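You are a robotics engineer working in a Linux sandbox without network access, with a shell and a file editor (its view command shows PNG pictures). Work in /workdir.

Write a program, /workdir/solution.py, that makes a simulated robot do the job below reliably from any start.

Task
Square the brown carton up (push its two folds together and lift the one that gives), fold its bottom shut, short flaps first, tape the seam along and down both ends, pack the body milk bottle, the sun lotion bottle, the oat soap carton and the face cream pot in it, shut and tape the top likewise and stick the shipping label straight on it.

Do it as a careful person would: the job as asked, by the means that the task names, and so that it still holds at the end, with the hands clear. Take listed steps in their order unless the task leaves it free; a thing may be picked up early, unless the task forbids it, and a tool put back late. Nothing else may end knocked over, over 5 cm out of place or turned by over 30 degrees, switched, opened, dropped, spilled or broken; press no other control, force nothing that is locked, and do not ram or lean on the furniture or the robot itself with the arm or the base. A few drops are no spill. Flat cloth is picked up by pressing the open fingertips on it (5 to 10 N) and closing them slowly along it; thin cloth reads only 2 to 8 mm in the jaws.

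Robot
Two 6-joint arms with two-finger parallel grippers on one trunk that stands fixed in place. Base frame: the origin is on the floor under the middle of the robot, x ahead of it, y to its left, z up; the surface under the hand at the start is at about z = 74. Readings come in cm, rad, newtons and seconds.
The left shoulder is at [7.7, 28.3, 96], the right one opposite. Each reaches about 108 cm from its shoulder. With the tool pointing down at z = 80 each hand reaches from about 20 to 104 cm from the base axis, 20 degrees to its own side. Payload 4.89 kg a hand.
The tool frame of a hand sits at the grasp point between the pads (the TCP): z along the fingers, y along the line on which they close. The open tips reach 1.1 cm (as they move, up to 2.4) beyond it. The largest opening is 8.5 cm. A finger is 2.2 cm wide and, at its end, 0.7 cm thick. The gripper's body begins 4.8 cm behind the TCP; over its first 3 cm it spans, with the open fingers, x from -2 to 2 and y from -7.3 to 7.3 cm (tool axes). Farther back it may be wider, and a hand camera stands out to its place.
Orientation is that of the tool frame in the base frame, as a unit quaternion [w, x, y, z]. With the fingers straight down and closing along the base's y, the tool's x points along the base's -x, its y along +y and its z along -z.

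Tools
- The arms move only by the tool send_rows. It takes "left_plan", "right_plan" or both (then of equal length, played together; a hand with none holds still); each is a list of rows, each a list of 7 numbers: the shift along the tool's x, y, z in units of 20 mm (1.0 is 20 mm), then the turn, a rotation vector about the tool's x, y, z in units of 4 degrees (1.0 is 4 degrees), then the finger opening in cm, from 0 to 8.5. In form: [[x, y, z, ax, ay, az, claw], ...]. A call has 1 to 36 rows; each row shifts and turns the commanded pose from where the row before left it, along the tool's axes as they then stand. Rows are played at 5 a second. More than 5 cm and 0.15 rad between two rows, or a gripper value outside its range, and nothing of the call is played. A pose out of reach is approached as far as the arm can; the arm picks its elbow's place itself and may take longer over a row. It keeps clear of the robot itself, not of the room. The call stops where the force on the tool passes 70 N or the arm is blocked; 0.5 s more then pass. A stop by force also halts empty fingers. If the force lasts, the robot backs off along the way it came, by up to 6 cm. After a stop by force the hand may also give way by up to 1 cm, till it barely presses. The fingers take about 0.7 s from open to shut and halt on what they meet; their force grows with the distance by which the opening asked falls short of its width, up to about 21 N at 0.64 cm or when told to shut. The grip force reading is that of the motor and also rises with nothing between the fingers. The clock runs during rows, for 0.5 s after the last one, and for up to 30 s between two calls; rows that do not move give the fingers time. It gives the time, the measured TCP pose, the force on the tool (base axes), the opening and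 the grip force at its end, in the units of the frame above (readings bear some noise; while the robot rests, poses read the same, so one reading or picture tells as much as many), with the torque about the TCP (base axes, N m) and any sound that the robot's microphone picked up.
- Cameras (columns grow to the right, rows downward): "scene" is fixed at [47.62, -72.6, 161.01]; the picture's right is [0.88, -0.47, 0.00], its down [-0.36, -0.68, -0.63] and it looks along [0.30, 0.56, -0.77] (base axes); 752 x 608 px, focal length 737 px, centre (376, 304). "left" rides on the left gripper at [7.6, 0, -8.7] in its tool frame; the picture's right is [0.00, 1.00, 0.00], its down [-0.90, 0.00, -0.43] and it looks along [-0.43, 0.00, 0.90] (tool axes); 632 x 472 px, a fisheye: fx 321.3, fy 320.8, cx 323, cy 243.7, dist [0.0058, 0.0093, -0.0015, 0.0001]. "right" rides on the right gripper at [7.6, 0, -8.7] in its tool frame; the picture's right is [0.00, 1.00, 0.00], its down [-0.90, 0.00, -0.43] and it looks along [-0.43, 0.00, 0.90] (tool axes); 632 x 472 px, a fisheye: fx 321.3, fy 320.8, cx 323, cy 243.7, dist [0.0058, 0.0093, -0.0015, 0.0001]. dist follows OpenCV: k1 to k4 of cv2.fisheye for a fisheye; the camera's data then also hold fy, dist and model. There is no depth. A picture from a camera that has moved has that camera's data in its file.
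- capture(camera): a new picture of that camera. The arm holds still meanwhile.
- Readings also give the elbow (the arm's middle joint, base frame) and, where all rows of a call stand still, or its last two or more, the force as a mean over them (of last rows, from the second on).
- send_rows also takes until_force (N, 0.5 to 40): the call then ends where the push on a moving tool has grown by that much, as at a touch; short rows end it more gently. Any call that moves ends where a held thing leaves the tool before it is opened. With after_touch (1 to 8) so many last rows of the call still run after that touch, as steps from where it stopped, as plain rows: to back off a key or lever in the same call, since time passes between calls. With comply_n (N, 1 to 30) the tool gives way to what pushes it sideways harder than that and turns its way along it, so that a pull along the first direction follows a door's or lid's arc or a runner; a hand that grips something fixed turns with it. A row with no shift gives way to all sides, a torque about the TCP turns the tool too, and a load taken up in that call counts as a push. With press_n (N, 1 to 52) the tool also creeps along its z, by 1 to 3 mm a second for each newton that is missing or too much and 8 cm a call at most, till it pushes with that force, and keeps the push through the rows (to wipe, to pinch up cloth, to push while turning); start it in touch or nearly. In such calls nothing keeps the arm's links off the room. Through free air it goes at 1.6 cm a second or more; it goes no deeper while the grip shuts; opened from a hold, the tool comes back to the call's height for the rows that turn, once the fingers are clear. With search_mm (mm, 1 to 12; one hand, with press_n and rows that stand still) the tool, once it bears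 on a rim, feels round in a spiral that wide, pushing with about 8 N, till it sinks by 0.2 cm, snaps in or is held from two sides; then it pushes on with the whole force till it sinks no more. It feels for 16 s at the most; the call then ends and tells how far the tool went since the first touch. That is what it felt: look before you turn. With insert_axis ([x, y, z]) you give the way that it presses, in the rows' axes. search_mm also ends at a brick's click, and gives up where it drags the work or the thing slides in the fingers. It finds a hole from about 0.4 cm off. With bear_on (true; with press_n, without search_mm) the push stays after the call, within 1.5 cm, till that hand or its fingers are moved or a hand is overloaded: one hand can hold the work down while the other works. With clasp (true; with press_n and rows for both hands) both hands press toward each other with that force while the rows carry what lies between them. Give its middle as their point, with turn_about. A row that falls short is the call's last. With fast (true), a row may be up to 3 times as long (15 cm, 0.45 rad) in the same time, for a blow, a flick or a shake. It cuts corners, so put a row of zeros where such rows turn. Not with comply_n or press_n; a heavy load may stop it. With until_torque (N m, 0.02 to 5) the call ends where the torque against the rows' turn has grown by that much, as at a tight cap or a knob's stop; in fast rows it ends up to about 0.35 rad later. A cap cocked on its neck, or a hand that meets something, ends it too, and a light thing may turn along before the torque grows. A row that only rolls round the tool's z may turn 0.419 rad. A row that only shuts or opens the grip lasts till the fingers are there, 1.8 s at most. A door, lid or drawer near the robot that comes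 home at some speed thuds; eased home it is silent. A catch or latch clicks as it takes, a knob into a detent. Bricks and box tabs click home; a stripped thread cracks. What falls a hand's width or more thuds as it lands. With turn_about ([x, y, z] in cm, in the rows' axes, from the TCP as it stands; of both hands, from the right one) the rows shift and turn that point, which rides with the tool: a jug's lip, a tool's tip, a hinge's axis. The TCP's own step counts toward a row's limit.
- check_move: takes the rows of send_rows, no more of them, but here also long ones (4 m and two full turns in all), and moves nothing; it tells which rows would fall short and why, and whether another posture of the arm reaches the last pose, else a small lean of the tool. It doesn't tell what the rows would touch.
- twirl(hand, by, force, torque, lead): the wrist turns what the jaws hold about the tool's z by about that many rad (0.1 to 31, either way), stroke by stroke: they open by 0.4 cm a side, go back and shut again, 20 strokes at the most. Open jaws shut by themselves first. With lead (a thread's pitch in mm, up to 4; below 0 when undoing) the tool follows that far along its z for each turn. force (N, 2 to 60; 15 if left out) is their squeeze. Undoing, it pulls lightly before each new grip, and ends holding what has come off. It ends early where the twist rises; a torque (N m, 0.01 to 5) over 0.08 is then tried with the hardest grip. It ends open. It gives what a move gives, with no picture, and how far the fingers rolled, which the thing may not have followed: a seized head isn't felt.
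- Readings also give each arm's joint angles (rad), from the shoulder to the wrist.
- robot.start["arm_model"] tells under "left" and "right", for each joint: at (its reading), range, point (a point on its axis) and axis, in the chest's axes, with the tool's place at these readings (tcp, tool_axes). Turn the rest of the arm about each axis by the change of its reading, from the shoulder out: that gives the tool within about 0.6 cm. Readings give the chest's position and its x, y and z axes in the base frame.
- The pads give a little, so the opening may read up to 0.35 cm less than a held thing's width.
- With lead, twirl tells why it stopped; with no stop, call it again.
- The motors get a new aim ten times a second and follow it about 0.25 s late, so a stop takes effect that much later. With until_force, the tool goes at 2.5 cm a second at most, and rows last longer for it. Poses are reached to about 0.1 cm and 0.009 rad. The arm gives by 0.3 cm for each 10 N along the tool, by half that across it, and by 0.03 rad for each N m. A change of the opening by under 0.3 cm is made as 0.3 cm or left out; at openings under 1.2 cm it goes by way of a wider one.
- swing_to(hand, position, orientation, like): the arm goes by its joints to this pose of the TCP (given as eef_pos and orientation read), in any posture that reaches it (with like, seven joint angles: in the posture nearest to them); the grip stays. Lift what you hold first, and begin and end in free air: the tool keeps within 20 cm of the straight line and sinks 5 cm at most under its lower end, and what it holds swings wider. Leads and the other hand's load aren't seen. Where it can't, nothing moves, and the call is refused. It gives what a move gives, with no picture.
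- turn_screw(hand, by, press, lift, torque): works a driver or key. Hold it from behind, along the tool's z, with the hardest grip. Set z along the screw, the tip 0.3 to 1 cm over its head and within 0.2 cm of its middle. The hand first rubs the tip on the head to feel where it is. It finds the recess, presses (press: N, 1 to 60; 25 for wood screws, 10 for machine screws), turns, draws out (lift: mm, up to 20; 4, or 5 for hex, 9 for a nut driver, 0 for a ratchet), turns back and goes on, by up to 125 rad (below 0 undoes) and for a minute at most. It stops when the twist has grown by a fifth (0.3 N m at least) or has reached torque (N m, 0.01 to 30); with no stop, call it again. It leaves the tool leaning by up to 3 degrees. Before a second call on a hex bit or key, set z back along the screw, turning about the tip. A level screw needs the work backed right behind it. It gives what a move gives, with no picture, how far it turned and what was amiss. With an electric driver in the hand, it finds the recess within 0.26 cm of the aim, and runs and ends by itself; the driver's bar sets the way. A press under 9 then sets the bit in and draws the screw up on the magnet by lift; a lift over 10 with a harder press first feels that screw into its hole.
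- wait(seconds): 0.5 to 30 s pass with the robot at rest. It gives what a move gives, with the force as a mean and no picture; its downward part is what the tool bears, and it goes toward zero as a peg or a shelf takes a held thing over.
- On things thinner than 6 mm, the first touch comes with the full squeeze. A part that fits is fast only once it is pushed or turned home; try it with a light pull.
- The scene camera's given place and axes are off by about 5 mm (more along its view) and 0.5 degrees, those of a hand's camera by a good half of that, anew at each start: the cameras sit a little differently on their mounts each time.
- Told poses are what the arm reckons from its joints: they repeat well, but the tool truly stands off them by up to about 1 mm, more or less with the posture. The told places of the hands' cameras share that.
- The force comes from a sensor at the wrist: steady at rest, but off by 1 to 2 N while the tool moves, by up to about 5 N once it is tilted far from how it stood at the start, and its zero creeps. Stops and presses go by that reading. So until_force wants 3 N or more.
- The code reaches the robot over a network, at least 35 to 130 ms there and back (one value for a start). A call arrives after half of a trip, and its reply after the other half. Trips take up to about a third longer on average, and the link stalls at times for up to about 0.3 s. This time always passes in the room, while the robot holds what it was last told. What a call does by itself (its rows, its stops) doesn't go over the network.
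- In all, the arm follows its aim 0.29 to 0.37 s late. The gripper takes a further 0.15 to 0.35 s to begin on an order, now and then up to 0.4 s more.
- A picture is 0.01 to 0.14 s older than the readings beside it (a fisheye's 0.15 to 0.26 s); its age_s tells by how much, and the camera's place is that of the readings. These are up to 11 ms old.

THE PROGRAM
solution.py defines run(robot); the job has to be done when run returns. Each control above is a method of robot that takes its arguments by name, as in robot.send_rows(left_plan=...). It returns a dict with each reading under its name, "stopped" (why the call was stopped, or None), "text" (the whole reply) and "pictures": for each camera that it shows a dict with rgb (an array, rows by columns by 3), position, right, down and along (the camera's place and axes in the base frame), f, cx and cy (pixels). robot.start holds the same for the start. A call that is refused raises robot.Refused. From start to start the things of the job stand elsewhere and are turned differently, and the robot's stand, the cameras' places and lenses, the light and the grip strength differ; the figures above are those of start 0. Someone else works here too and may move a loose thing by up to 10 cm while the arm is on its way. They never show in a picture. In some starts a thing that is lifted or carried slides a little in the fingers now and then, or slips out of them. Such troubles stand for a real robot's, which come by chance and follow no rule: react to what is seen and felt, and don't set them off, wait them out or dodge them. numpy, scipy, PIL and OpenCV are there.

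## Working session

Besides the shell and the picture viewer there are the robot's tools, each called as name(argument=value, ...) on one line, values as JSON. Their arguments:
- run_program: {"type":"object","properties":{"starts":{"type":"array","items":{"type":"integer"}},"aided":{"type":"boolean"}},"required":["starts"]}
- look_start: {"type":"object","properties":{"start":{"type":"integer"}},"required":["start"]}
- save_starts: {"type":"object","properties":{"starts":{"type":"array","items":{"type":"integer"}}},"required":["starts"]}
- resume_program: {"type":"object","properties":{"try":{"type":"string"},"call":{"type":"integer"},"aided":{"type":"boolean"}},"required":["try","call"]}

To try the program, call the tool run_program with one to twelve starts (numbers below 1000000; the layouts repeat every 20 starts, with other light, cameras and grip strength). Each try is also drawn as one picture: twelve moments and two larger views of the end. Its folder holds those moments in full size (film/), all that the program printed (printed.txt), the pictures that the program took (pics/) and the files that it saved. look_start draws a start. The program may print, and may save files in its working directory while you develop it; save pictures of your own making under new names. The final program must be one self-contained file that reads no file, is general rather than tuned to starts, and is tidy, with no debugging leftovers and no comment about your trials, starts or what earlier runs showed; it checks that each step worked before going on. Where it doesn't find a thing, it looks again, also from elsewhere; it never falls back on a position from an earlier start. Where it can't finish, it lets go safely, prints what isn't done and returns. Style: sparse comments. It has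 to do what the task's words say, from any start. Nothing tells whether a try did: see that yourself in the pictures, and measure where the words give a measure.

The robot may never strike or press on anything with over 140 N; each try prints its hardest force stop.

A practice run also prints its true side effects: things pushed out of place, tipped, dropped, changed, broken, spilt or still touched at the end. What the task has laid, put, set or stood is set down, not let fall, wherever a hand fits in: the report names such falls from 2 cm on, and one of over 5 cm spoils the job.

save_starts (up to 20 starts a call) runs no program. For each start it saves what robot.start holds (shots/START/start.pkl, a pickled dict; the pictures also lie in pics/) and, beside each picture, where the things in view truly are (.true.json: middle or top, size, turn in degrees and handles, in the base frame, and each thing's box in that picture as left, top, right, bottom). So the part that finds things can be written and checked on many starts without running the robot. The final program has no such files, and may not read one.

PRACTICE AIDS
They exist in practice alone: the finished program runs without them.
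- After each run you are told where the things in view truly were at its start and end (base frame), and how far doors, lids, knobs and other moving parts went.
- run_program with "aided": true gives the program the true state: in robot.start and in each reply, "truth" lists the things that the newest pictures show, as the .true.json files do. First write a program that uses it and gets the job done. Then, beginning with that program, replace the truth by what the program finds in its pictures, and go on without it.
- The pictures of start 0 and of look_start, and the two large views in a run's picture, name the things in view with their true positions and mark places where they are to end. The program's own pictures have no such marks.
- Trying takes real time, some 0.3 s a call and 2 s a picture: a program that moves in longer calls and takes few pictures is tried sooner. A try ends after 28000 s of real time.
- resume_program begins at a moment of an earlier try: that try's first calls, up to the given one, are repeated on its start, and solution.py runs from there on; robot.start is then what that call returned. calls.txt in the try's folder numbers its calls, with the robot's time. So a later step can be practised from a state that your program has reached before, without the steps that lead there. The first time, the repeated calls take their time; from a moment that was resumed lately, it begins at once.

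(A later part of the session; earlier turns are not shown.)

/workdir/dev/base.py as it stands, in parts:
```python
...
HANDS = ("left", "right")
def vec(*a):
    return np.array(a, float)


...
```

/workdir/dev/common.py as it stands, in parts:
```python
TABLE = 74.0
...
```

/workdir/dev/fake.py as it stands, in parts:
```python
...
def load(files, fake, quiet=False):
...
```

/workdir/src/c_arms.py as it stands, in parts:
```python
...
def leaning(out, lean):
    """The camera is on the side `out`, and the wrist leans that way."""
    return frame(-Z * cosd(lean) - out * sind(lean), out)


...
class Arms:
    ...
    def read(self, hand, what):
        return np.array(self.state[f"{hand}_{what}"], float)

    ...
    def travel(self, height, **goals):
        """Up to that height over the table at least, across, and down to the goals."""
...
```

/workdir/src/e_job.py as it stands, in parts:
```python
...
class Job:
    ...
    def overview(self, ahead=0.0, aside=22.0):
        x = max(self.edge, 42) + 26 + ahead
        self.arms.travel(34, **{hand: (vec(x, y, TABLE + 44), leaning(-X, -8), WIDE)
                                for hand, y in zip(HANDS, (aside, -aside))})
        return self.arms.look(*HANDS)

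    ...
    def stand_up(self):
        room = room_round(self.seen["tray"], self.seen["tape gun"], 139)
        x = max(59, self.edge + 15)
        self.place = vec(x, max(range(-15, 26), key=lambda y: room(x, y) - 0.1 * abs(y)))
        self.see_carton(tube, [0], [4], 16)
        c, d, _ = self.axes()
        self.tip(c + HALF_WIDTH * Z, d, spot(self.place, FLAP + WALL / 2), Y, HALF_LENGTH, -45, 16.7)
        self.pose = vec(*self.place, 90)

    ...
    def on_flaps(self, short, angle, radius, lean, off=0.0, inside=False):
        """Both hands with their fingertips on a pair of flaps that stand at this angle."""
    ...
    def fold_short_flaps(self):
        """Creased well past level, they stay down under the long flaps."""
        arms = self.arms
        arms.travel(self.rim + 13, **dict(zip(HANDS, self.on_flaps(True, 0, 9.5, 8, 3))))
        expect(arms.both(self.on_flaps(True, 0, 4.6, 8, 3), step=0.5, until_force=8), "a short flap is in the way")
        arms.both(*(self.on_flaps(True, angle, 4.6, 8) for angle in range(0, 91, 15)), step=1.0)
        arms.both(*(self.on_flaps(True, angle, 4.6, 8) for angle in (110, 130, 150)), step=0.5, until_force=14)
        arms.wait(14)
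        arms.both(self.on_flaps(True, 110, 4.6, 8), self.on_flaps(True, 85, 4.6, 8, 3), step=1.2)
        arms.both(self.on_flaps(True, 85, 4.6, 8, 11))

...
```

```bash
cd /workdir; cat -n src/e_job.py | sed -n 331,610p | sed 's/^ *//'
```

```text
331	        self.flaps = vec(90, 90, 48, 48)
332	
333	    def spread(self):
334	        """Bends the long flaps outward, so that a hand gets down to the bottom."""
335	        arms = self.arms
336	        self.see_flaps()
337	
338	        def inside(angle, radius=5.0, off=0.0):
339	            return self.on_flaps(False, angle, radius, 15, off, inside=True)
340	
341	        arms.travel(self.rim + 13, **dict(zip(HANDS, inside(0, 9.5, 1.6))))
342	        expect(arms.both(inside(0, 5.5, 1.6), step=0.5, until_force=8), "a long flap is in the way")
343	        arms.both(*(inside(-angle) for angle in (10, 30, 50, 70, 90, 100, 110)), step=1.0)
344	        arms.wait(4)
345	        arms.both(inside(-90), inside(-70), inside(-50), inside(-30, 6, 1), inside(-10, 12, 1), step=1.2)
346	        self.flaps[2:] = -62
347	        self.see_flaps()
348	        expect(self.flaps[2:].max() < -40, "the long flaps sprang back")
349	
350	    # Taping
351	
352	    def pressing(self, out, along, across, height, gap, lean=25):
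353	        """The left fingertips over a place on the shut flaps."""
354	        c, d, n = self.axes()
355	        return touching(c + d * along + n * across + (self.rim + CARD / 2 + height) * Z, Z, leaning(out, lean), gap)
356	
357	    def take_gun(self):
358	        arms = self.arms
359	        for _ in range(3):
360	            gun = self.find("tape gun", "right", down(self.seen["tape gun"][2]), (-6, 0, 0))
361	            grip = (placed(GUN_GRIP - vec(*GUN_ROLL, -2.9), gun), turn(Z, gun[2]) @ gun_in_hand(0), 5.0)
362	            arms.travel(12, right=opened(shifted(grip, 7 * Z), WIDE))
363	            again = locate(arms.look("right"), "tape gun", gun, 14)
364	            if again is not None and norm((again - gun)[:2]) < 1.5:
365	                break
366	        expect(arms.one("right", grip, step=0.5, until_force=8), "the tape gun's handle isn't free")
367	        self.taken_from["right"] = grip
368	        arms.grasp("right", 2.2)
369	        arms.one("right", shifted(grip, (self.rim + 11) * Z), step=1.5)
370	
371	    def gun_at(self, along, height, tilt, held):
372	        """The right hand's pose for a place of the roller over the seam; held is the gun's sag and length."""
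373	        c, d, _ = self.axes()
374	        a, b = -d * sind(tilt) - Z * cosd(tilt), -d * cosd(tilt) + Z * sind(tilt)
375	        gun = np.column_stack([a, b, np.cross(a, b)])
376	        return (c + d * along + (self.rim + CARD / 2 + height) * Z + gun @ vec(-held[1], GUN_GRIP[1], -0.15),
377	                gun @ gun_in_hand(held[0]), 0.0)
378	
379	    def see_roller(self, held):
380	        """Measures how the gun sits in the fingers, from the left camera's view of its roller."""
381	        view = self.arms.look("left")[0]
382	        position, axes = self.arms.measured("right")
383	
384	        def solids(values):
385	            gun = axes @ gun_in_hand(values[0]).T
386	            roller = drum(1.3, (-2.4, 2.4))
387	            return [(points - vec(-values[1], GUN_GRIP[1], -0.15)) @ gun.T + position for points in
388	                    (np.vstack([roller, block([-8], [1.2], (-2.4, 2.4))]), drum(5.4, (-2.4, 2.4), *GUN_ROLL))]
389	
390	        patch = Patch(view, solids(held)[0].mean(axis=0), 9, ("tape", "orange", "red"))
391	        held, share = fit([patch], solids, [held + (sag, slide) for sag in range(-12, 13, 2) for slide in range(-2, 3)],
392	                          (1.0, 0.4))
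393	        expect(share > 0.55 and abs(held[0] - 5) < 14, "the tape gun has turned in the fingers")
394	        return held
395	
396	    def lay_tape(self):
397	        """Rolls the tape up the far wall, along the seam and down the near wall, where it tears off."""
398	        arms = self.arms
399	        _, d, n = self.axes()
400	        held, leg = vec(5.5, 20.65), 6.0 if self.rim > LOW_RIM else 4.5
401	        arms.one("right", self.gun_at(-15.5, 9, 0, held))
402	        for _ in range(3):
403	            arms.one("right", self.gun_at(-14.5, 2.2, 0, held), step=1.5)
404	            before, held = held, self.see_roller(held)
405	            if abs(held - before) @ (0.36, 1) < 0.6:
406	                break
407	
408	        def roll(*places, step, shift=(0.0, 0.0)):
409	            arms.one("right", *(self.gun_at(s + shift[0], z + shift[1], tilt, held) for s, z, tilt in places), step=step)
410	
411	        def bear(place, way, stiffness):
412	            """Shifts the roller that way (along, up) till it presses as it should."""
413	            shift = 0.0
414	            for _ in range(4):
415	                roll(place, step=0.4, shift=vec(*way) * shift)
416	                arms.wait()
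417	                push = (free - arms.force("right")) @ (d * way[0] + Z * way[1])
418	                if abs(push - ROLLER_PUSH) < 1.3:
419	                    break
420	                shift = np.clip(shift + (ROLLER_PUSH - push) / stiffness, -1.5, 1.5)
421	            expect(push > 4, "the roller doesn't bear on the carton")
422	            return vec(*way) * shift
423	
424	        roll((-14.5, -leg, 0), step=1.5)
425	        arms.wait()
426	        free = arms.force("right")
427	        shift = bear((-10.9, -leg, 0), (1, 0), 5)
428	        roll((-10.9, -leg / 2, 5), (-10.9, -0.3, 12), step=0.6, shift=shift)
429	        roll((-11.2, 0.7, 15), (-11.2, 1.1, 15), (-10.5, 1.1, 15), step=0.3, shift=shift / 2)
430	        shift = bear((-9.5, 0.9, 15), (0, -1), 20)
431	        roll((-4, 0.9, 20), step=0.8, shift=shift)
432	
433	        # The tape now holds the flaps; the left hand makes way and pins the carton from the side.
434	        lifted = shifted(arms.aim["left"], 4 * Z)
435	        arms.one("left", lifted, shifted(lifted, 12 * n), self.pressing(n, -1, 13, 5, 5.0, 30),
436	                 self.pressing(n, -1, 6, 2.5, 5.0, 30))
437	        arms.one("left", self.pressing(n, -1, 6, -0.9, 5.0, 30), step=0.6)
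438	        roll((4, 0.8, 35), (10.5, 0.5, 55), step=0.9, shift=shift)
439	        roll((12.5, 0.5, 58), (13.2, 0, 60), (13.6, -1.5, 60), step=0.6, shift=shift)
440	        arms.wait()
441	        free = arms.force("right")
442	        shift = bear((11.8, -1.5, 60), (-1, 0), 8)
443	        roll((11.8, -leg, 60), step=0.6, shift=shift)
444	        roll((14.5, -leg, 60), (16, 2 - leg, 55), (16, 8, 30), step=1.5)
445	        arms.move({"left": [shifted(arms.aim["left"], 8 * Z + 6 * n)], "right": [shifted(arms.aim["right"], -24 * n)]})
446	
447	    def is_taped(self):
448	        """Whether there is tape on both sides of the whole seam and on both end walls."""
449	        c, d, _ = self.axes()
450	        top = self.rim + CARD / 2
451	        self.arms.travel(top + 14, left=(c + 11 * d + (top + 14) * Z, leaning(d, 25), WIDE),
452	                         right=(c - 11 * d + (top + 14) * Z, leaning(heading(self.pose[2] + 145), 25), WIDE))
453	        views = self.arms.look(*HANDS)
454	        grids = [sheet((x, x + 7), (y, y + 0.4), top) for x in (-10.5, -3.5, 3.5) for y in (-0.9, 0.5)]
455	        grids += [sheet((top - 3.2, top - 1), (-0.9, 0.9), x)[..., ::-1] for x in (HALF_LENGTH, -HALF_LENGTH)]
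456	        return all(share_of(views, placed(grid, self.pose), "tape", "orange") > 0.7 for grid in grids)
457	
458	    def tape(self):
459	        arms = self.arms
460	        _, d, _ = self.see_flaps()
461	        expect(self.flaps[2:].min() > 25, "the long flaps stand too steep to be held down")
462	        arms.travel(self.rim + 13, left=self.pressing(d, 8, 0, 6.5, WIDE),
463	                    right=(placed((-6, 0, 27), self.seen["tape gun"]), down(), WIDE))
464	        arms.one("left", self.pressing(d, 8, 0, 2, 8.0), self.pressing(d, 8, 0, 0, 7.0),
465	                 self.pressing(d, 8, 0, -0.8, 7.0), step=0.8)
466	        expect(7 < arms.force("left")[2] < 35, "the flaps don't lie flat under the fingers")
467	        self.take_gun()
468	        self.lay_tape()
469	        self.flaps = np.full(4, 90.0)
470	        self.put_back("right")
471	        self.see_flaps()
472	        expect(self.is_taped(), "the tape doesn't cover the seam and both ends")
473	
474	    # Packing
475	
476	    def take(self, name):
477	        """Picks a thing up with the camera on the side away from the carton."""
478	        arms = self.arms
479	        c, _, n = self.axes()
480	        width, height, _ = GOODS[name]
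481	        self.seen.setdefault(name, self.seen["tray"])
482	
483	        def grip_at(pose):
484	            middle = placed(X * (THINGS[name].marks is CAP), pose)
485	            way = heading(pose[2]) if "pot" not in name else unit(middle - c)
486	            way = way * math.copysign(1, way @ unit(unit(middle - c) + n))
487	            return tips_at(middle - 0.6 * way * ("bottle" in name) + (0.4 + height) * Z, leaning(way, 0), width)
488	
489	        pose = self.find(name, "left", leaning(n, 0))
490	        for _ in range(4):
491	            arms.travel(self.rim + 10 if arms.aim["left"][0][2] > TABLE + 15 else 12,
492	                        left=opened(shifted(grip_at(pose), (5.2 - height) * Z), WIDE))
493	            before, pose = pose, locate(arms.look("left"), name, pose, 14)
494	            if pose is None:
495	                pose = self.find(name, "left", leaning(n, 0))
496	            elif norm((pose - before)[:2]) < 1.5:
497	                break
498	        self.seen[name] = pose
499	        grip = opened(grip_at(pose), width + 1.8)
500	        arms.one("left", shifted(grip, (5.2 - height) * Z), (None, None, None), (None, None, None))
501	        expect(arms.one("left", grip, step=0.5, until_force=6), f"there is no room beside the {name}")
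502	        self.taken_from["left"] = grip
503	        arms.grasp("left", width)
504	        arms.one("left", shifted(opened(grip, 0.0), 3 * Z), step=1.0)
505	
506	    def part_bottles(self):
507	        """Opens the fingers between the bottles, which makes a bed for the soap."""
508	        c, _, n = self.axes()
509	        between = tips_at(c - 1.2 * n + 1.7 * Z, leaning(n, 0), 0.0)
510	        self.arms.travel(self.rim + 13, left=shifted(between, 4 * Z))
511	        if self.arms.one("left", between, step=0.5, until_force=8):
512	            self.arms.one("left", *(opened(shifted(between, -0.02 * gap ** 2 * Z), gap) for gap in (2, 4, 6, 7, 8, WIDE, WIDE)))
513	            self.arms.grip("left", 6.0)
514	        self.arms.one("left", shifted(opened(between, 6.0), 20 * Z))
515	
516	    def pack(self, name):
517	        arms = self.arms
518	        c, d, n = self.axes()
519	        width, height, (along, across, floor) = GOODS[name]
520	        if name == "oat soap carton":
521	            self.part_bottles()
522	        self.take(name)
523	        goal = opened(tips_at(c + d * along + n * across + (floor + height) * Z, leaning(n, 0), width), 0.0)
524	        arms.travel(self.rim + 13, left=shifted(goal, (self.rim + 1.5 - floor) * Z))
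525	        arms.check_hold("left")
526	        expect(arms.one("left", shifted(goal, 1.2 * Z), step=0.5, until_force=8), f"the {name} doesn't go in")
527	        arms.one("left", shifted(goal, -0.8 * Z), step=0.25, until_force=4)
528	        arms.release("left", width + 1.2)
529	        arms.one("left", (c - 2 * n + 22 * Z, None, None), (None, None, WIDE), step=2.0)
530	        inside = locate(arms.look("left"), name, goal[0], 8)
531	        expect(inside is not None, f"I don't see the {name} in the carton")
532	        self.seen[name] = inside
533	
534	    # Labelling
535	
536	    def take_label(self):
537	        """Pinches the corner that stands out over the feeder, from the right side, and peels the label off."""
538	        arms = self.arms
539	        label = self.find("label", "right", down())
540	        along, inward = heading(label[2]), heading(label[2] + 90)
541	        axes = frame(inward * cosd(26) - Z * sind(26), -along)
542	
543	        def corner(depth, height, gap):
544	            return opened(tips_at(placed((-4.7, depth - 3.8, 7.5 + height), label), axes, 0.0), gap)
545	
546	        arms.travel(20, right=corner(-3, 1, 3.0))
547	        expect(arms.one("right", corner(1.8, 0, 3.0), step=0.5, until_force=6), "the label's corner isn't free")
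548	        arms.one("right", corner(1.8, 0.6, 3.0), corner(1.8, 0.6, 0.0), corner(1.8, 0.6, 0.0))
549	        arms.one("right", corner(1.8, 5, 0.0), corner(0, 10, 0.0), step=0.5)
550	
551	    def label(self):
552	        arms = self.arms
553	        c, d, n = self.see_flaps()
554	        top = self.rim + CARD / 2
555	        watching = self.pressing(n, 0, 2, 10, WIDE)
556	        arms.travel(top + 14, left=watching)
557	        self.take_label()
558	
559	        # The label hangs from the pinch so that its far edge touches first.
560	        aim = c - 3.4 * n + top * Z
561	        axes, pinch = frame(n * cosd(20) - Z * sind(20), d), aim + 4.7 * d + (3.8 - 5.8 * cosd(20)) * n
562	
563	        def holding(back, height, gap=0.0):
564	            return opened(tips_at(pinch - back * n + height * Z, axes, 0.0), gap)
565	
566	        def hanging(values):
567	            outline_ = (block((-5.7, 5.7), (-2.0, 5.8), [0]) - 4.7 * X) @ turn(Z, values[2]).T + vec(*values[:2], 0)
568	            return [pinch + 4.5 * Z + outline_ @ np.array([d, n * cosd(28) - Z * sind(28), Z])]
569	
570	        arms.travel(top + 12, right=holding(0, 4.5))
571	        values, share = fit([Patch(arms.look("left")[0], aim + 3 * Z, 12, ("white",))], hanging,
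572	                            list(itertools.product((-1, 0, 1), (-1, 0, 1), range(-20, 21, 5))), (0.4, 0.4, 3))
573	        expect(share > 0.55, "the label isn't in the fingers")
574	        axes, pinch = turn(Z, values[2]) @ axes, pinch - d * values[0] - n * values[1]
575	        arms.one("right", holding(0, 4.5), holding(0, 2.0), step=0.5)
576	        arms.one("right", holding(0, 2.0, 1.0), holding(0, 2.0, 1.0), holding(0, 1.7, 1.0))
577	        arms.one("left", self.pressing(n, 0, -1.4, 4, 6.0), self.pressing(n, 0, -2.4, 2, 6.0))
578	        arms.one("left", self.pressing(n, 0, -2.4, -0.5, 6.0), step=0.4)
579	        arms.one("right", holding(5, 1.7, 1.0), step=0.5)
580	        arms.one("right", holding(12, 8, 1.0))
581	        for across, gap in itertools.product((-1.0, -3.4, -5.8), (8.0, 2.6)):
582	            above = self.pressing(n, 0, across, 1.5, gap, 8)
583	            arms.one("left", shifted(arms.aim["left"], 2 * Z), above, above, above, step=1.0)
584	            arms.one("left", shifted(above, -2 * Z), step=0.4)
585	        arms.one("left", shifted(arms.aim["left"], 3 * Z), watching)
586	        stuck, share = fit([Patch(arms.look("left")[0], aim, 12, ("white",))],
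587	                           lambda pose: [placed(block((-5.7, 5.7), (-3.8, 3.8), [top]), pose)],
588	                           [(aim[0], aim[1], self.pose[2])], (0.5, 0.5, 3))
589	        if share < 0.75 or abs(stuck[2] - self.pose[2]) > 6:
590	            print("Not done well: the label doesn't lie flat and straight.")
591	
592	
593	def run(robot):
594	    job = Job(robot)
595	    steps = job.steps()
596	    for done, (_, step) in enumerate(steps):
597	        try:
598	            job.attempt(step)
599	        except Failed as trouble:
600	            print(f"Stopped because {trouble}. Not done: {'; '.join(name for name, _ in steps[done:-1])}.")
601	            return
602	    print("The carton is packed, taped and labelled.")
```

```bash
cd /workdir; cat dev/dry2.py dev/fake.py dev/kin.py dev/dbg.py dev/last.sh
```

```text
import sys, glob; sys.path.insert(0,'/workdir/dev')
from fake import Fake, ARM, IDX, box_dist, dist
import pickle
for f in sorted(glob.glob('/workdir/src/*.py')): exec(compile(open(f).read(),f,'exec'))
np.set_printoptions(precision=1, suppress=True, linewidth=200)
L=pickle.load(open('/workdir/dev/layouts.pkl','rb'))
LIM=dict(err=-0.2, lim=10, sing=12, self=2, stand=3, other=2, table=0.8, board=3, tray=0.0, gun=0.5, feeder=0.5, carton=0.3, flap=0.3)
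def expect(c,m): pass
def table_edge(v): return W['edge']
def locate(views,name,*a,**k): return None if W.get(name) is None else W[name].copy()
def Patch(*a,**k): pass
def share_of(*a): return 1
def fit(patches,solids,starts,steps,doubt=None):
    starts=[np.array(s,float) for s in starts]; v=np.mean(starts,0); return v,1.0
Arms.calibrate=lambda self:[None,None]; Arms.view=lambda self,h,r:None; Arms.check_hold=lambda self,h:None
def force(self,hand):
    who=sys._getframe(1).f_code.co_name; fr=sys._getframe(1)
    if who=='bear': l=fr.f_locals; return -7*(l['d']*l['way'][0]+Z*l['way'][1])
    if who=='<genexpr>' and fr.f_back.f_code.co_name=='tip': return vec(9,0,0)
    return np.zeros(3)
Arms.force=force
_slide=Job.slide
def slide(self,route): _slide(self,route); W['flat carton']=route[-1]
Job.slide=slide
GUN=np.array([(a,b,c,r,11) for a,b,c,r in [(0,0,-1.4,1.4),(0,0,1.4,1.4),(-3,0.5,0,2.4),(-28,3.45,0,1.6),(-25,3.45,0,1.6)]+[(-10.55+3*cosd(t),5.9+3*sind(t),0,2.7) for t in range(0,360,45)]])
class F(Fake):
    def check(s):
        job=s.job; s.extra={}; s.boxes={}
        B=lambda pose,c,half:(placed(c,pose),turn(Z,pose[2]),vec(*half))
        Rb=turn(Y,25); s.boxes['board']=(vec(W['edge']+45,0,74)+Rb@vec(0,0,22),Rb,vec(.3,32,22))
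        s.boxes['tray']=B(W['tray'],(0,0,.9),(14.5,9.5,.9)); s.boxes['tray.top']=B(W['tray'],(0,0,2),(12,7,2))
        s.boxes['feeder']=B(W['label'],(2.5,0,3.4),(5.5,5.5,3.4))
        if 'right' in job.arms.holding:
            E=GUN.copy(); E[:,:3]=(E[:,:3]-vec(-20.65,3.45,0))@gun_in_hand(5.5); s.extra['right']=E
        else:
            s.boxes['gun']=B(W['tape gun'],(0,0,2.9),(4.8,4.8,2.9)); s.boxes['gun.h']=B(W['tape gun'],(-12.5,-2.45,2.9),(6.3,1.1,1.6))
        st=s.stepname
        if any(k in st for k in ('fold the','tape the','spread','label','turn it')) : s.boxes['carton']=B(job.pose,(0,0,job.rim/2),(11.35,7.85,job.rim/2))
        if 'pack' in st:
            for sg in (1,-1):
                s.boxes['carton.l%d'%sg]=B(job.pose,(0,sg*7.68,5.15),(11.35,.18,5.15)); s.boxes['carton.s%d'%sg]=B(job.pose,(sg*11.18,0,8.6),(.18,7.5,8.6))
                Rf=turn(Z,job.pose[2])@turn(X,-sg*62); s.boxes['flap.%d'%sg]=(placed((0,sg*7.68,10.3),job.pose)+Rf@vec(0,0,3.8),Rf,vec(11,.18,3.8))
        Fake.check(s)
    def note(s,k,v):
        if 'gun' in v[1:] and k.startswith(('table','carton')) and v[0]>-1.9: return
        fr=sys._getframe(2)
        while fr and not(fr.f_code.co_filename.endswith('e_job.py')): fr=fr.f_back
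        Fake.note(s,k,(*v,'@%d'%fr.f_lineno) if fr else v)
def dry(s,rng=None):
    global W; W={k:(v.copy() if hasattr(v,'copy') else v) for k,v in L[s].items()}
    for n in GOODS:
        if W[n] is None: W[n]=W['tray'].copy()
    st=pickle.load(open('/workdir/shots/%d/start.pkl'%s,'rb'))
    f=F(W['edge'],{h:np.array(st[h+'_joint angles'])[IDX] for h in HANDS}); job=f.job=Job(f); out=[]
    for name,step in job.steps():
        f.stepname=name; step(); r=f.report(LIM)
        if r: out.append('  %s: %s'%(name,r))
    return '%d edge %.0f place %s t=%.0f\n'%(s,W['edge'],job.place,f.t)+'\n'.join(out)
if __name__=='__main__':
    from multiprocessing import Pool
    with Pool(2) as p:
        for r in p.imap(dry,[int(a) for a in sys.argv[1:]] or range(20)): print(r,flush=True)
import sys; sys.path.insert(0, '/workdir/dev')
from kin import *
class Fake:
    class Refused(Exception): pass
    def __init__(s, edge=36, q=None):
        s.q = q or {h: ARM[h].q0.copy() for h in ARM}
        s.g = {h: 8.5 for h in ARM}; s.cmd = {h: ARM[h].fk(s.q[h])[:2] for h in ARM}
        s.t = 0; s.edge = edge; s.extra = {}; s.boxes = {}
        s.reset(); s.start = s.reply()
    def reset(s): s.worst = {}
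    def note(s, k, v):
        if k not in s.worst or v[0] < s.worst[k][0]: s.worst[k] = v
    def report(s, lim=None):
        lim = lim or dict(err=-0.2, lim=12, sing=14, self=3, stand=4, other=3, table=1)
        out = ' '.join('%s[%s]' % (k, ' '.join('%.1f' % x if isinstance(x, float) else str(x) for x in v)) for k, v in sorted(s.worst.items()) if v[0] < lim.get(k.split('.')[0], 1.0))
        s.reset(); return out
    def reply(s):
        r = {'stopped': None, 'clock': s.t, 'pictures': {}, 'text': ''}
        for h in ARM:
            p, R = ARM[h].fk(s.q[h])[:2]; x, y, z, w = Rot.from_matrix(R).as_quat()
            r.update({h + '_eef_pos': list(p), h + '_orientation': [w, x, y, z], h + '_contact_force': [0, 0, 0], h + '_ft_torque': [0, 0, 0], h + '_finger_gap': s.g[h], h + '_grip_force': 0,
                      h + '_joint angles': list(np.insert(s.q[h], 2, 0))})
        return r
    def check(s):
        S = {}
        for h in ARM:
            S[h] = ARM[h].spheres(s.q[h], s.g[h])
            if h in s.extra:
                p, R = ARM[h].fk(s.q[h])[:2]; E = s.extra[h].copy(); E[:, :3] = p + E[:, :3] @ R.T; S[h] = np.vstack([S[h], E])
            k = '.' + h[0]; M = S[h][S[h][:, 4] >= 3]
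            s.note('lim' + k, margin(h, s.q[h])); s.note('sing' + k, (math.degrees(min(abs(s.q[h][4]), math.pi - abs(s.q[h][4]))),))
            s.note('self' + k, self_dist(S[h]))
            s.note('stand' + k, box_dist(M, np.array([2, 0, 75.75]), np.eye(3), np.array([14, 55, 4])))
            s.note('table' + k, box_dist(M[M[:, 4] != 10], np.array([s.edge + 40, 0, 72]), np.eye(3), np.array([40, 80, 2])))
            for n, b in s.boxes.items(): s.note(n + k, box_dist(M[M[:, 4] != 10], *b))
        s.note('other', dist(S['left'], S['right']))
    def send_rows(s, left_plan=None, right_plan=None, **kw):
        P = {h: p for h, p in (('left', left_plan), ('right', right_plan)) if p}
        n = len(next(iter(P.values()))); assert n <= 36
        for i in range(n):
            for h in P:
                r = np.array(P[h][i], float); p, R = s.cmd[h]
                assert np.linalg.norm(r[:3]) * 2 <= 5 and np.linalg.norm(r[3:6]) * 4 <= math.degrees(0.15 if np.abs(r[3:5]).max() > 1e-6 else .419), r
                s.cmd[h] = (p + R @ r[:3] * 2, R @ Rot.from_rotvec(np.radians(r[3:6] * 4)).as_matrix()); s.g[h] = r[6]
                s.q[h], e = ARM[h].ik(s.q[h], *s.cmd[h]); s.note('err.' + h[0], (-e,))
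            if i % 2 == 0 or i == n - 1: s.check()
        s.t += 0.2 * n + 0.8
        return s.reply()
    def wait(s, seconds): s.t += seconds + 0.6; return s.reply()
    def capture(s, camera): return {'pictures': {}, 'stopped': None}
def load(files, fake, quiet=False):
    ns = {}
    import os; os.chdir('/tmp')
    for f in files: exec(compile(open('/workdir/' + f).read(), f, 'exec'), ns)
    def show(A, tag='', *a, **k):
        r = A.robot.report()
        if r or not quiet: print('  %s: %s' % (tag, r))
    ns['show'] = show; ns['log'] = lambda *a: None
    return ns
import pickle, math, numpy as np
from scipy.spatial.transform import Rotation as Rot
_S = pickle.load(open('/workdir/shots/0/start.pkl', 'rb'))
IDX = [0, 1, 3, 4, 5, 6]
def rod(a, t):
    K = np.array([[0, -a[2], a[1]], [a[2], 0, -a[0]], [-a[1], a[0], 0]])
    return np.eye(3) + math.sin(t) * K + (1 - math.cos(t)) * K @ K
class Arm:
    def __init__(s, h):
        m = _S['arm_model'][h]
        s.h = h
        s.q0 = np.array(m['at'])[IDX]; s.lim = np.array(m['range'])[IDX]
        s.P = np.array(m['point'])[IDX] + [0, 0, 96]; s.A = np.array(m['axis'])[IDX]
        s.A /= np.linalg.norm(s.A, axis=1)[:, None]
        s.p = np.array(m['tcp']) + [0, 0, 96]; s.R = Rot.from_matrix(np.array(m['tool_axes']).T).as_matrix()
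    def fk(s, q):
        R = np.eye(3); t = np.zeros(3); P = []; A = []
        for i in range(6):
            P.append(R @ s.P[i] + t); A.append(R @ s.A[i])
            M = rod(s.A[i], q[i] - s.q0[i])
            t = t + R @ (s.P[i] - M @ s.P[i]); R = R @ M
        return R @ s.p + t, R @ s.R, np.array(P), np.array(A)
    def ik(s, q, p, R, it=12):
        q = q.copy()
        for _ in range(it):
            a, B, P, A = s.fk(q)
            e = np.r_[p - a, 20 * Rot.from_matrix(R @ B.T).as_rotvec()]
            if np.abs(e).max() < 0.01: break
            J = np.vstack([np.cross(A, a - P).T, 20 * A.T])
            q += np.clip(J.T @ np.linalg.solve(J @ J.T + 0.3 * np.eye(6), e), -0.4, 0.4)
        return q, np.abs(e).max()
    def follow(s, q, p1, R1, n=None):
        p0, R0, _, _ = s.fk(q)
        w = Rot.from_matrix(R0.T @ R1).as_rotvec()
        n = n or max(1, int(max(np.linalg.norm(p1 - p0) / 5, np.linalg.norm(w) / 0.2)) + 1)
        out = []
        for k in range(1, n + 1):
            q, e = s.ik(q, p0 + (p1 - p0) * k / n, R0 @ Rot.from_rotvec(w * k / n).as_matrix())
            out.append((q, e))
        return out
    def spheres(s, q, gap=0.0):
        p, R, P, A = s.fk(q)
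        S = []
        def cap(a, b, r, name):
            n = max(2, int(np.linalg.norm(b - a) / (0.7 * r)) + 1)
            for t in np.linspace(0, 1, n): S.append((*(a + (b - a) * t), r, name))
        inw = P[1] - P[0]; inw[2] = 0; inw /= np.linalg.norm(inw)
        cap(P[0] - [0, 0, 16], P[0] + [0, 0, 2], 6.2, 0); cap(P[0], P[1] + inw * 2, 6.2, 0)
        cap(P[1], P[2] + inw * 13.1, 5.5, 1); cap(P[2] + inw * 15, P[2], 6.0, 2)
        cap(P[2], P[3], 4.3, 3); cap(P[3] - inw * 2, P[4], 4.1, 4)
        w3 = p - R[:, 2] * 24.2
        u = (w3 - P[4]) / np.linalg.norm(w3 - P[4])
        cap(P[4] - u * 2, w3, 4.1, 5)
        cap(w3 - R[:, 2] * 4, p - R[:, 2] * 12, 3.9, 6)
        T = lambda x, y, h: p + R @ np.array([x, y, -h])
        cap(T(-4.2, 0, 9.3), T(-4.2, 0, 11), 2.0, 7); cap(T(8.1, -0.7, 9.8), T(8.1, 0.7, 9.8), 2.0, 8); cap(T(4, 0, 12), T(7, 0, 10.5), 0.9, 8)
        cap(T(0, -1, 7), T(0, 1, 7), 2.3, 9)
        tl = np.interp(gap, [0, 2, 4, 6, 7.5, 8.5], [2.45, 2.42, 2.22, 1.87, 1.47, 1.12])
        for sg in (-1, 1):
            for x in (-0.6, 0.6): cap(T(x, sg * (gap / 2 + 0.4), 0.5 - tl), T(x, sg * (gap / 2 + 0.6), 3.8 - tl), 0.55, 10)
            cap(T(0, sg * (gap / 2 + 1.0), 4.6 - tl), T(0, sg * (gap / 2 + 2.1), 5.3 - tl), 1.3, 9)
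            cap(T(0, sg * (gap / 2 + 2.1), 5.3 - tl), T(0, sg * (5.2 + gap * 0.08), 6.8 + gap * 0.24), 1.3, 9)
        return np.array(S)
NAMES = 'base upper elbow fore w1 w2 body box cam link finger gun'.split()
ARM = {h: Arm(h) for h in ('left', 'right')}
def dist(S, T):
    D = np.linalg.norm(S[:, None, :3] - T[None, :, :3], axis=2) - S[:, None, 3] - T[None, :, 3]
    i, j = np.unravel_index(D.argmin(), D.shape)
    return D[i, j], NAMES[int(S[i, 4])], NAMES[int(T[j, 4])]
def self_dist(S):
    a = dist(S[S[:, 4] >= 6], S[S[:, 4] <= 3]); b = dist(S[(S[:, 4] >= 4) & (S[:, 4] <= 5)], S[S[:, 4] <= 1])
    return min(a, b)
def box_dist(S, c, R, half):
    L = np.abs((S[:, :3] - c) @ R) - half
    d = np.linalg.norm(np.maximum(L, 0), axis=1) + np.minimum(L.max(1), 0) - S[:, 3]
    i = d.argmin()
    return d[i], NAMES[int(S[i, 4])]
def margin(h, q):
    m = np.minimum(q - ARM[h].lim[:, 0], ARM[h].lim[:, 1] - q)
    return math.degrees(m.min()), int(m.argmin()) + 1
if __name__ == '__main__':
    s = pickle.load(open('/workdir/shots/5/start.pkl', 'rb'))
    for h in ARM:
        p, R, P, A = ARM[h].fk(np.array(s[h + '_joint angles'])[IDX]); print(p, s[h + '_eef_pos'], P[2], s[h + '_elbow'])

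np.set_printoptions(precision=2, suppress=True, linewidth=200)
CT = np.column_stack([[0, 1, 0], [-0.903, 0, -0.43], [-0.43, 0, 0.903]])
def eye_pose(eye, target, up):
    a = unit(np.array(target, float) - eye)
    r = unit(np.cross(a, up))
    d = np.cross(a, r)
    R = Rot.from_matrix(np.column_stack([r, d, a]) @ CT.T).as_matrix()
    return np.array(eye, float) - R @ vec(7.6, 0, -8.7), R
def truth(r):
    return {t['name'].replace('brown carton', 'C'): t for t in r.get('truth', [])}
_LOG = open('log.txt', 'w')
def log(*a):
    print(*a, file=_LOG, flush=True)
_AB = {'C left wall': 'W', 'C right wall': 'Wr', 'C front bottom flap': 'Fb', 'C back bottom flap': 'Bb', 'C left bottom flap': 'Lb', 'C right bottom flap': 'Rb',
       'C front top flap': 'Ft', 'C back top flap': 'Bt', 'C left top flap': 'Lt', 'C right top flap': 'Rt'}
def f1(v):
    return '(' + ' '.join('%.1f' % x for x in v) + ')'
def show(A, tag='', hands=HANDS, tq=False):
    s = A.state
    T = truth(A.last)
    if 'C left wall' in T: T.pop('C right wall', None)
    ang = ' '.join('%s%.0f' % (a, T[n]['now']) for n, a in _AB.items() if n in T and (abs(T[n]['now']) > 1.5))
    txt = ' '.join('%s%s F%s%s g%.1f' % (h[0], f1(A.pos(h)), f1(A.force(h)), (' T' + str(s[h + '_ft_torque'])) if tq else '', s[h + '_finger_gap']) for h in hands)
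    extra = [(str(v)[:70] if k == 'stopped' else k[:40] + ':' + str(v)[:110]) for k, v in A.last.items() if not k.startswith(('left_', 'right_', 'chest', 'left joints', 'right joints', 'stopped in', 'stops so')) and k not in ('text', 'clock', 'truth', 'pictures', 'taken') and v]
    log('%.0f %s: %s %s %s %s' % (s['clock'], tag, txt, ang, 'C%s%.0f/%.0f' % (f1(T['C']['centre']), T['C']['yaw'], T['C']['tilt']) if 'C' in T else '', extra or ''))
d=$(ls -d runs/* | tail -1); echo $d; cut -c1-${W:-260} $d/log.txt | tail -n ${N:-80}
f=$(ls $d/pics/*.png | grep -v '/000_' | tail -n ${K:-12}); [ -n "$f" ] && python3 dev/mont.py view/a.png ${C:-4} ${S:-480} $f
```

```bash
cd /workdir; python3 - <<'E'
import re
s=open('src/e_job.py').read()
s=s.replace('''        x = max(self.edge, 42) + 26 + ahead
        self.arms.travel(34, **{hand: (vec(x, y, TABLE + 44), leaning(-X, -8), WIDE)
                                for hand, y in zip(HANDS, (aside, -aside))})''','''        x = max(self.edge, 42) + 26 + ahead
        self.arms.travel(34, **{hand: (vec(min(x, 72), y, TABLE + 44), leaning(-X, max(x - 72, 0) - 8), WIDE)
                                for hand, y in zip(HANDS, (aside, -aside))})''')
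open('src/e_job.py','w').write(s)
E
time OMP_NUM_THREADS=1 python3 dev/dry2.py 10 0 12 8 | cut -c1-420
```

```text
10 edge 56 place [71.2  0. ] t=714
  turn it to the hands: lim.r[-71.9 3 @126]
  fold the bottom shut: carton.l[-0.5 link @296] carton.r[-0.5 link @296] err.r[-16.3 @293] lim.r[-71.9 3 @126]
  tape the bottom: carton.r[-2.5 gun @409] err.r[-1.2 @451] gun.h.r[-1.0 link @368] lim.r[-23.4 3 @451] table.r[-2.1 gun @79]
  tip the carton on its end: err.l[-0.7 @227] err.r[-1.1 @126] lim.l[-53.5 3 @232] lim.r[-123.1 3 @220]
  set it upright: lim.l[-106.7 3 @227] lim.r[-121.3 3 @220]
  spread the top flaps: lim.r[-97.5 3 @343]
  pack the body milk bottle: carton.l-1.l[0.1 cam @527] flap.-1.l[-0.0 cam @527] lim.l[-20.3 6 @491] lim.r[-78.7 3 @108]
  pack the sun lotion bottle: carton.l-1.l[0.1 cam @527] flap.-1.l[-0.0 cam @527] lim.l[-14.4 6 @491] lim.r[-78.7 3 @108]
  pack the oat soap carton: carton.l-1.l[0.3 cam @512] carton.l1.l[-0.3 box @527] flap.-1.l[0.1 cam @512] flap.1.l[-0.3 box @527] lim.l[-23.5 6 @504] lim.r[-78.7 3 @510] tray.top.l[-0.1 link @503]
  pack the face cream pot: lim.r[-78.7 3 @108]
  fold the top shut: carton.l[-0.5 link @296] carton.r[-0.6 link @294] err.r[-16.1 @293] lim.r[-78.7 3 @126]
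  tape the top: carton.r[-2.5 gun @409] err.r[-0.4 @451] gun.h.r[-1.0 link @368] lim.r[-4.6 3 @451] table.r[-2.1 gun @79]
  stick the label on: err.r[-0.4 @126] lim.r[-127.5 3 @580] other[1.5 finger finger @578]
  take the hands away: lim.r[-126.9 3 @87]
0 edge 52 place [66.5  3. ] t=728
  square the carton up: gun.r[0.1 link @161]
  fold the bottom shut: carton.l[-0.5 link @296] carton.r[-0.5 link @296] err.r[-7.0 @293] lim.r[-102.1 3 @316]
  tape the bottom: carton.r[-2.5 gun @409] gun.h.r[-1.0 link @368] lim.r[-138.7 3 @445] self.r[-2.0 gun elbow @78] stand.r[1.9 fore @409] table.r[-2.1 gun @79]
  tip the carton on its end: lim.r[-126.5 3 @220]
  set it upright: lim.r[-124.9 3 @220]
  spread the top flaps: lim.r[-103.4 3 @343]
  pack the body milk bottle: carton.l-1.l[0.1 cam @527] flap.-1.l[-0.0 cam @527] lim.l[-15.1 6 @504] lim.r[-84.8 3 @108]
  pack the sun lotion bottle: carton.l-1.l[0.1 cam @527] flap.-1.l[-0.0 cam @527] lim.l[-8.4 6 @491] lim.r[-84.8 3 @108]
  pack the oat soap carton: carton.l-1.l[0.3 cam @512] carton.l1.l[-0.3 box @527] flap.-1.l[0.1 cam @512] flap.1.l[-0.3 box @527] lim.l[-17.5 6 @491] lim.r[-84.8 3 @510] tray.top.l[-0.1 link @503]
  pack the face cream pot: lim.r[-84.8 3 @108]
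  fold the top shut: carton.l[-0.5 link @296] carton.r[-0.5 link @296] err.r[-1.5 @293] lim.r[-84.8 3 @126]
  tape the top: carton.r[-2.5 gun @409] gun.h.r[-1.0 link @368] table.r[-2.1 gun @79]
  stick the label on: other[1.5 finger finger @578]
12 edge 52 place [66.5 -1. ] t=727
  fold the bottom shut: carton.l[-0.5 link @296] carton.r[-0.5 link @296] err.r[-0.3 @293] lim.r[-104.9 3 @316]
  tape the bottom: board.r[2.1 gun @79] carton.r[-2.5 gun @409] gun.h.r[-1.0 link @368] lim.r[-139.0 3 @445] self.r[-0.8 gun elbow @78] stand.r[2.3 fore @409] table.r[-2.1 gun @79]
  tip the carton on its end: lim.r[-130.6 3 @220]
  set it upright: lim.r[-128.9 3 @220]
  spread the top flaps: lim.r[-106.3 3 @343]
  pack the body milk bottle: carton.l-1.l[0.1 cam @527] flap.-1.l[-0.0 cam @527] lim.r[-87.4 3 @108]
  pack the sun lotion bottle: carton.l-1.l[0.1 cam @527] flap.-1.l[-0.0 cam @527] lim.r[-87.4 3 @108]
  pack the oat soap carton: carton.l-1.l[0.3 cam @512] carton.l1.l[-0.3 box @527] flap.-1.l[0.1 cam @512] flap.1.l[-0.3 box @527] lim.r[-87.4 3 @510] tray.top.l[-0.1 link @503]
  pack the face cream pot: lim.r[-87.4 3 @108]
  fold the top shut: carton.l[-0.5 link @296] carton.r[-0.5 link @296] lim.r[-108.0 3 @312]
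  tape the top: board.r[2.1 gun @79] carton.r[-2.5 gun @409] gun.h.r[-1.0 link @368] lim.r[-148.6 3 @445] self.r[-0.1 gun elbow @78] stand.r[1.5 fore @409] table.r[-2.1 gun @79]
  stick the label on: lim.r[-135.8 3 @580] other[1.5 finger finger @578]
  take the hands away: lim.r[-135.0 3 @87]
8 edge 36 place [59. -1.] t=722
  fold the bottom shut: carton.l[-0.5 link @296] carton.r[-0.5 link @296]
  tape the bottom: carton.r[-2.5 gun @409] gun.h.r[-1.0 link @368] table.r[-2.1 gun @79]
  pack the body milk bottle: carton.l-1.l[0.1 cam @527] flap.-1.l[-0.0 cam @527]
  pack the sun lotion bottle: carton.l-1.l[0.1 cam @527] flap.-1.l[-0.0 cam @527]
  pack the oat soap carton: carton.l-1.l[0.3 cam @512] carton.l1.l[-0.3 box @527] flap.-1.l[0.1 cam @512] flap.1.l[-0.3 box @527] tray.top.l[-0.1 link @503]
  fold the top shut: carton.l[-0.5 link @296] carton.r[-0.5 link @296]
  tape the top: board.r[2.2 gun @409] carton.r[-2.5 gun @409] gun.h.r[-1.0 link @368] table.r[-2.1 gun @79]
  stick the label on: other[1.5 finger finger @578]
real	0m20.740s
user	0m39.708s
sys	0m0.309s
```

```bash
cd /workdir; python3 - <<'E'
s=open('src/e_job.py').read()
s=s.replace("x = max(59, self.edge + 15)","x = max(59, self.edge + 12)")
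s=s.replace("arms.travel(self.rim + 13, **dict(zip(HANDS, self.on_flaps(True, 0, 9.5, 8, 3))))","arms.travel(self.rim + 13, **dict(zip(HANDS, self.on_flaps(True, 0, 9.5, 0, 2.5))))")
s=s.replace("self.on_flaps(True, 0, 4.6, 8, 3), step=0.5","self.on_flaps(True, 0, 4.6, 4, 2.5), step=0.5")
open('src/e_job.py','w').write(s)
E
cat > dev/filt.py <<'E'
import sys,re
BEN=[r'carton\.[lr]\[-0\.[0-9] link @\d+\]',r'carton\.r\[-2\.\d gun @\d+\]',r'gun\.h\.r\[-1\.\d link @\d+\]',r'table\.r\[-2\.\d gun @\d+\]',r'(carton\.l-1|flap\.-1)\.l\[-?0\.[0-3] cam @\d+\]',r'(carton\.l1|flap\.1)\.l\[-?0\.[0-3] box @\d+\]',r'other\[1\.\d finger finger @\d+\]',r'tray\.top\.l\[-0\.\d link @\d+\]']
for l in sys.stdin:
    for b in BEN: l=re.sub(b+' ?','',l)
    if not re.match(r'^  [^:]*: *$',l.rstrip('\n')): print(l.rstrip()[:300],flush=True)
E
time OMP_NUM_THREADS=1 python3 dev/dry2.py | python3 dev/filt.py
```

```text
0 edge 52 place [63.5  2. ] t=729
  square the carton up: gun.r[0.1 link @161]
  pack the body milk bottle: lim.l[-15.1 6 @504]
  pack the sun lotion bottle: lim.l[-8.4 6 @491]
  pack the oat soap carton: lim.l[-17.5 6 @491]
1 edge 42 place [59.  0.] t=726
2 edge 37 place [59.  5.] t=730
  tape the top: board.r[2.7 gun @409]
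3 edge 46 place [59. 19.] t=735
  turn it to the hands: err.r[-0.7 @126] lim.r[-1.5 3 @126]
  fold the bottom shut: err.r[-2.4 @126] lim.r[-2.0 3 @294]
  tape the bottom: other[-1.5 upper cam @409]
  pack the body milk bottle: lim.l[-31.8 6 @491]
  pack the sun lotion bottle: lim.l[-38.4 6 @504]
  pack the oat soap carton: lim.l[-26.9 6 @491]
  fold the top shut: lim.r[-101.8 3 @312]
  tape the top: lim.r[-136.9 3 @445] other[0.6 upper cam @409] stand.r[-2.3 fore @409]
  stick the label on: lim.r[-133.1 3 @570]
  take the hands away: lim.r[-130.9 3 @87] table.r[0.2 fore @87]
4 edge 41 place [59.  3.] t=724
  tape the bottom: board.r[1.2 gun @79]
  tape the top: board.r[1.2 gun @79]
5 edge 42 place [59.  6.] t=727
  tape the bottom: board.r[1.5 gun @79]
  pack the sun lotion bottle: lim.l[6.9 6 @491]
  tape the top: board.r[1.5 gun @79]
6 edge 47 place [59. -5.] t=728
  tape the bottom: err.r[-5.7 @445]
7 edge 42 place [59. -5.] t=728
  square the carton up: gun.r[0.5 link @196]
  tape the bottom: err.r[-5.7 @445]
  pack the body milk bottle: lim.l[-7.4 6 @491]
  pack the sun lotion bottle: lim.l[-15.6 6 @491]
  pack the oat soap carton: lim.l[-6.9 6 @491]
8 edge 36 place [59. -1.] t=722
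  tape the top: board.r[2.2 gun @409]
9 edge 42 place [59. -1.] t=711
10 edge 56 place [68.2  0. ] t=714
  pack the body milk bottle: lim.l[-20.3 6 @491]
  pack the sun lotion bottle: lim.l[-14.4 6 @491]
  pack the oat soap carton: lim.l[-23.5 6 @504]
11 edge 46 place [59.  1.] t=746
  tape the bottom: board.r[-0.6 gun @79]
  tape the top: board.r[-0.6 gun @79]
12 edge 52 place [63.5 -1. ] t=727
  tape the bottom: board.r[2.1 gun @79]
  tape the top: board.r[2.1 gun @79]
13 edge 47 place [59. -2.] t=729
14 edge 42 place [59.  1.] t=730
  pack the body milk bottle: lim.l[-16.0 6 @491]
  pack the sun lotion bottle: lim.l[-24.1 6 @491]
  pack the oat soap carton: lim.l[-13.8 6 @491]
15 edge 46 place [59. 12.] t=728
  tape the bottom: board.r[2.0 gun @79] other[1.2 upper cam @409]
  tape the top: board.r[2.0 gun @79]
16 edge 42 place [59.  1.] t=748
  square the carton up: gun.r[0.3 link @163]
17 edge 46 place [59. 12.] t=752
  tape the bottom: other[1.2 upper cam @409]
  pack the body milk bottle: lim.l[-20.8 6 @491]
  pack the sun lotion bottle: lim.l[-14.8 6 @491]
  pack the oat soap carton: lim.l[-24.0 6 @504]
18 edge 36 place [59.  0.] t=724
  pack the sun lotion bottle: lim.l[6.8 6 @524]
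  tape the top: board.r[2.2 gun @409]
19 edge 36 place [59.  1.] t=726
  pack the body milk bottle: lim.l[-3.5 6 @491]
  pack the sun lotion bottle: lim.l[-12.6 6 @491]
  pack the oat soap carton: board.l[2.0 cam @501] lim.l[-3.9 6 @491]
  tape the top: board.r[2.4 gun @409]
real	1m49.056s
user	3m31.086s
sys	0m0.895s
```

```bash
cd /workdir; python3 - <<'E'
import pickle, numpy as np
np.set_printoptions(precision=0,suppress=True)
L=pickle.load(open('dev/layouts.pkl','rb'))
for s in range(20):
    W=L[s]; print(s,'edge %.0f'%W['edge'],*['%s %s'%(k[:4],W[k]) for k in ('flat carton','tray','tape gun','label')], [None if W[k] is None else np.round(W[k]).astype(int).tolist() for k in W if 'bottle' in k or 'soap' in k or 'pot' in k])
E
cat dev/p1.py; ls view
```

```text
0 edge 52 flat [ 78.  -1. -61.] tray [  73.   41. -176.] tape [ 82. -27.  -9.] labe [ 73. -47.  28.] [[78, 45, 3], [78, 37, 3], [65, 44, 3], [65, 36, 3]]
1 edge 42 flat [ 66.  -2. -64.] tray [  73.   39. -131.] tape [ 69. -29.  10.] labe [ 61. -48.  12.] [[72, 32, -132], [66, 38, -132], [81, 42, -132], [75, 47, -132]]
2 edge 37 flat [ 59.   4. -75.] tray [ 61.  46. -63.] tape [ 59. -24.  13.] labe [ 55. -44.  -2.] [[67, 43, -63], [60, 39, -63], [62, 54, -63], [54, 51, -63]]
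3 edge 46 flat [ 71.  18. -34.] tray [77. 54. -7.] tape [ 69. -12.  23.] labe [ 60. -33.  -5.] [[71, 50, 173], [72, 59, 173], [84, 49, 173], [85, 57, 173]]
4 edge 41 flat [ 62.  -0. -94.] tray [ 67.  44. -78.] tape [ 72. -25.   2.] labe [ 60. -43.   4.] [[72, 39, -77], [64, 37, -77], [69, 52, -77], [61, 50, -77]]
5 edge 42 flat [  62.    6. -111.] tray [  66.   45. -150.] tape [ 72. -21.   3.] labe [ 63. -39. -25.] [[63, 38, -150], [59, 46, -150], [75, 45, -150], [70, 52, -150]]
6 edge 47 flat [  62.   -5. -116.] tray [ 71.  32. -92.] tape [ 71. -31.  14.] labe [ 62. -51.   7.] [[67, 37, 88], [75, 37, 88], [67, 24, 88], [75, 24, 88]]
7 edge 42 flat [ 59.  -5. -72.] tray [71. 28. -6.] tape [ 66. -34.  -3.] labe [ 68. -53.  20.] [[65, 25, 174], [66, 33, 174], [78, 23, 174], [79, 32, 174]]
8 edge 36 flat [ 55.  -1. -90.] tray [  70.   36. -125.] tape [ 60. -29.   0.] labe [ 56. -44.   0.] [[70, 44, 55], [77, 39, 55], [62, 33, 55], [69, 28, 55]]
9 edge 42 flat [ 57.  -4. -88.] tray [ 60.  39. -71.] tape [ 67. -29.  -1.] labe [ 58. -45. -11.] [[54, 43, 110], [62, 46, 110], [58, 31, 110], [66, 34, 110]]
10 edge 56 flat [ 76.   2. -75.] tray [81. 36. -8.] tape [ 81. -30.   0.] labe [ 77. -47. -29.] [[87, 39, -8], [85, 31, -8], [74, 41, -8], [72, 33, -8]]
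11 edge 46 flat [ 72.   1. -17.] tray [  77.   40. -153.] tape [ 78. -23.  21.] labe [ 65. -44. -21.] [[74, 34, -152], [70, 41, -152], [85, 40, -152], [81, 47, -152]]
12 edge 52 flat [ 71.  -5. -66.] tray [ 81.  39. -62.] tape [ 83. -28.  -2.] labe [ 70. -47. -20.] [[75, 42, 117], [82, 46, 117], [81, 30, 117], [88, 34, 117]]
13 edge 47 flat [  68.    0. -111.] tray [ 65.  40. -62.] tape [ 68. -30.  -6.] labe [ 67. -48.  -2.] [[71, 37, -62], [64, 33, -62], [65, 48, -62], [58, 45, -62]]
14 edge 42 flat [  58.   -2. -127.] tray [71. 34. -9.] tape [ 69. -27.  -9.] labe [ 64. -44. -37.] [[65, 30, 171], [67, 39, 171], [78, 28, 171], [80, 37, 171]]
15 edge 46 flat [ 69.  13. -86.] tray [ 70.  49. -89.] tape [ 78. -11.  -7.] labe [ 61. -32. -18.] [[75, 43, -89], [66, 43, -89], [74, 56, -89], [66, 56, -89]]
16 edge 42 flat [ 66.   7. -12.] tray [ 54.  38. -91.] tape [ 71. -25. -22.] labe [ 57. -47. -30.] [[50, 43, 89], [59, 43, 89], [50, 30, 89], [58, 30, 89]]
17 edge 46 flat [73. 18.  9.] tray [  80.   48. -179.] tape [ 75. -15.  -5.] labe [ 66. -34. -12.] [[86, 52, 1], [86, 44, 1], [73, 52, 1], [73, 44, 1]]
18 edge 36 flat [ 55.  -1. -90.] tray [  57.   34. -160.] tape [ 60. -29.   0.] labe [ 56. -44.   0.] [[54, 28, -159], [51, 36, -159], [66, 33, -159], [63, 41, -159]]
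19 edge 36 flat [ 55.  -1. -90.] tray [  67.   37. -175.] tape [ 60. -29.   0.] labe [ 56. -44.   0.] [[62, 32, -175], [61, 40, -175], [75, 33, -175], [74, 42, -175]]
exec(open('/workdir/dev/v5.py').read().split("if __name__")[0])
exec(open('/workdir/src/d_plan.py').read())
L={}
S = 3.0; im = np.full((4 * 240, 5 * 400, 3), 255, np.uint8)
for s in range(20):
    V=start_views(s); T=things(s); edge=table_edge(list(V.values())); P={}
    for n in THINGS:
        t=true_pose(n,T)
        if t is None or n=='tray':
            t=locate([V['right']] if n=='tape gun' else [V['left']] if n=='tray' else list(V.values()),n,vec(68,-30 if n=='tape gun' else 35 if n=='tray' else 0),35)
        P[n]=t
    L[s]=dict(P,edge=edge)
    t0=time.time(); flat=P['flat carton']
    far=max(edge+42,placed(THINGS['flat carton'].solids[0],flat)[:,0].max()+1)
    room=room_round(P['tray'],P['tape gun'],far); route=slide_route(flat,room,edge)
    cl=[room(*placed(outline((-18.5,18.5),(-12.65,12.65)),p)[:,:2].T).min() for p in route or [flat]]
    end=route[-1] if route else flat
    pad=room(*placed(np.vstack([outline((-22.2, -18.5), (-3.7, 3.7)), outline((18.5, 25), (-2.2, 2.2))]),end)[:,:2].T).min()
    print(s,edge,flat,'->',end,len(route),'min cl %.1f end %.1f pad %.1f'%(min(cl),cl[-1],pad),'%.1fs'%(time.time()-t0), len(slide_route(end,room,edge)))
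    o = np.array([s % 5 * 400, s // 5 * 240]); px = lambda P: (o + np.stack([200 - np.array(P)[..., 1] * S, 240 - (np.array(P)[..., 0] - 30) * S], -1)).astype(np.int32)
    def poly(P, col): cv2.polylines(im, [cv2.convexHull(px(P))], True, col, 1, cv2.LINE_AA)
    poly([[edge,-65],[edge,65]],(0,0,0)); poly([[far,-65],[far,65]],(200,200,200))
    for p in route[::3]: poly(placed(THINGS['flat carton'].solids[0],p),(210,210,210))
    poly(placed(THINGS['flat carton'].solids[0],flat),(40,90,150)); poly(placed(THINGS['flat carton'].solids[0],end),(0,160,0))
    poly(placed(THINGS['tray'].solids[0],P['tray']),(0,170,200)); poly(placed(THINGS['tape gun'].solids[1],P['tape gun']),(0,0,220)); poly(placed(drum(5.4,[0]),P['tape gun']),(0,0,220)); cv2.putText(im, str(s), tuple(o + [5, 20]), 0, .6, (0, 0, 0))
cv2.imwrite('/workdir/view/b.png', im); pickle.dump(L,open('/workdir/dev/layouts.pkl','wb'))
a.png
b.png
```

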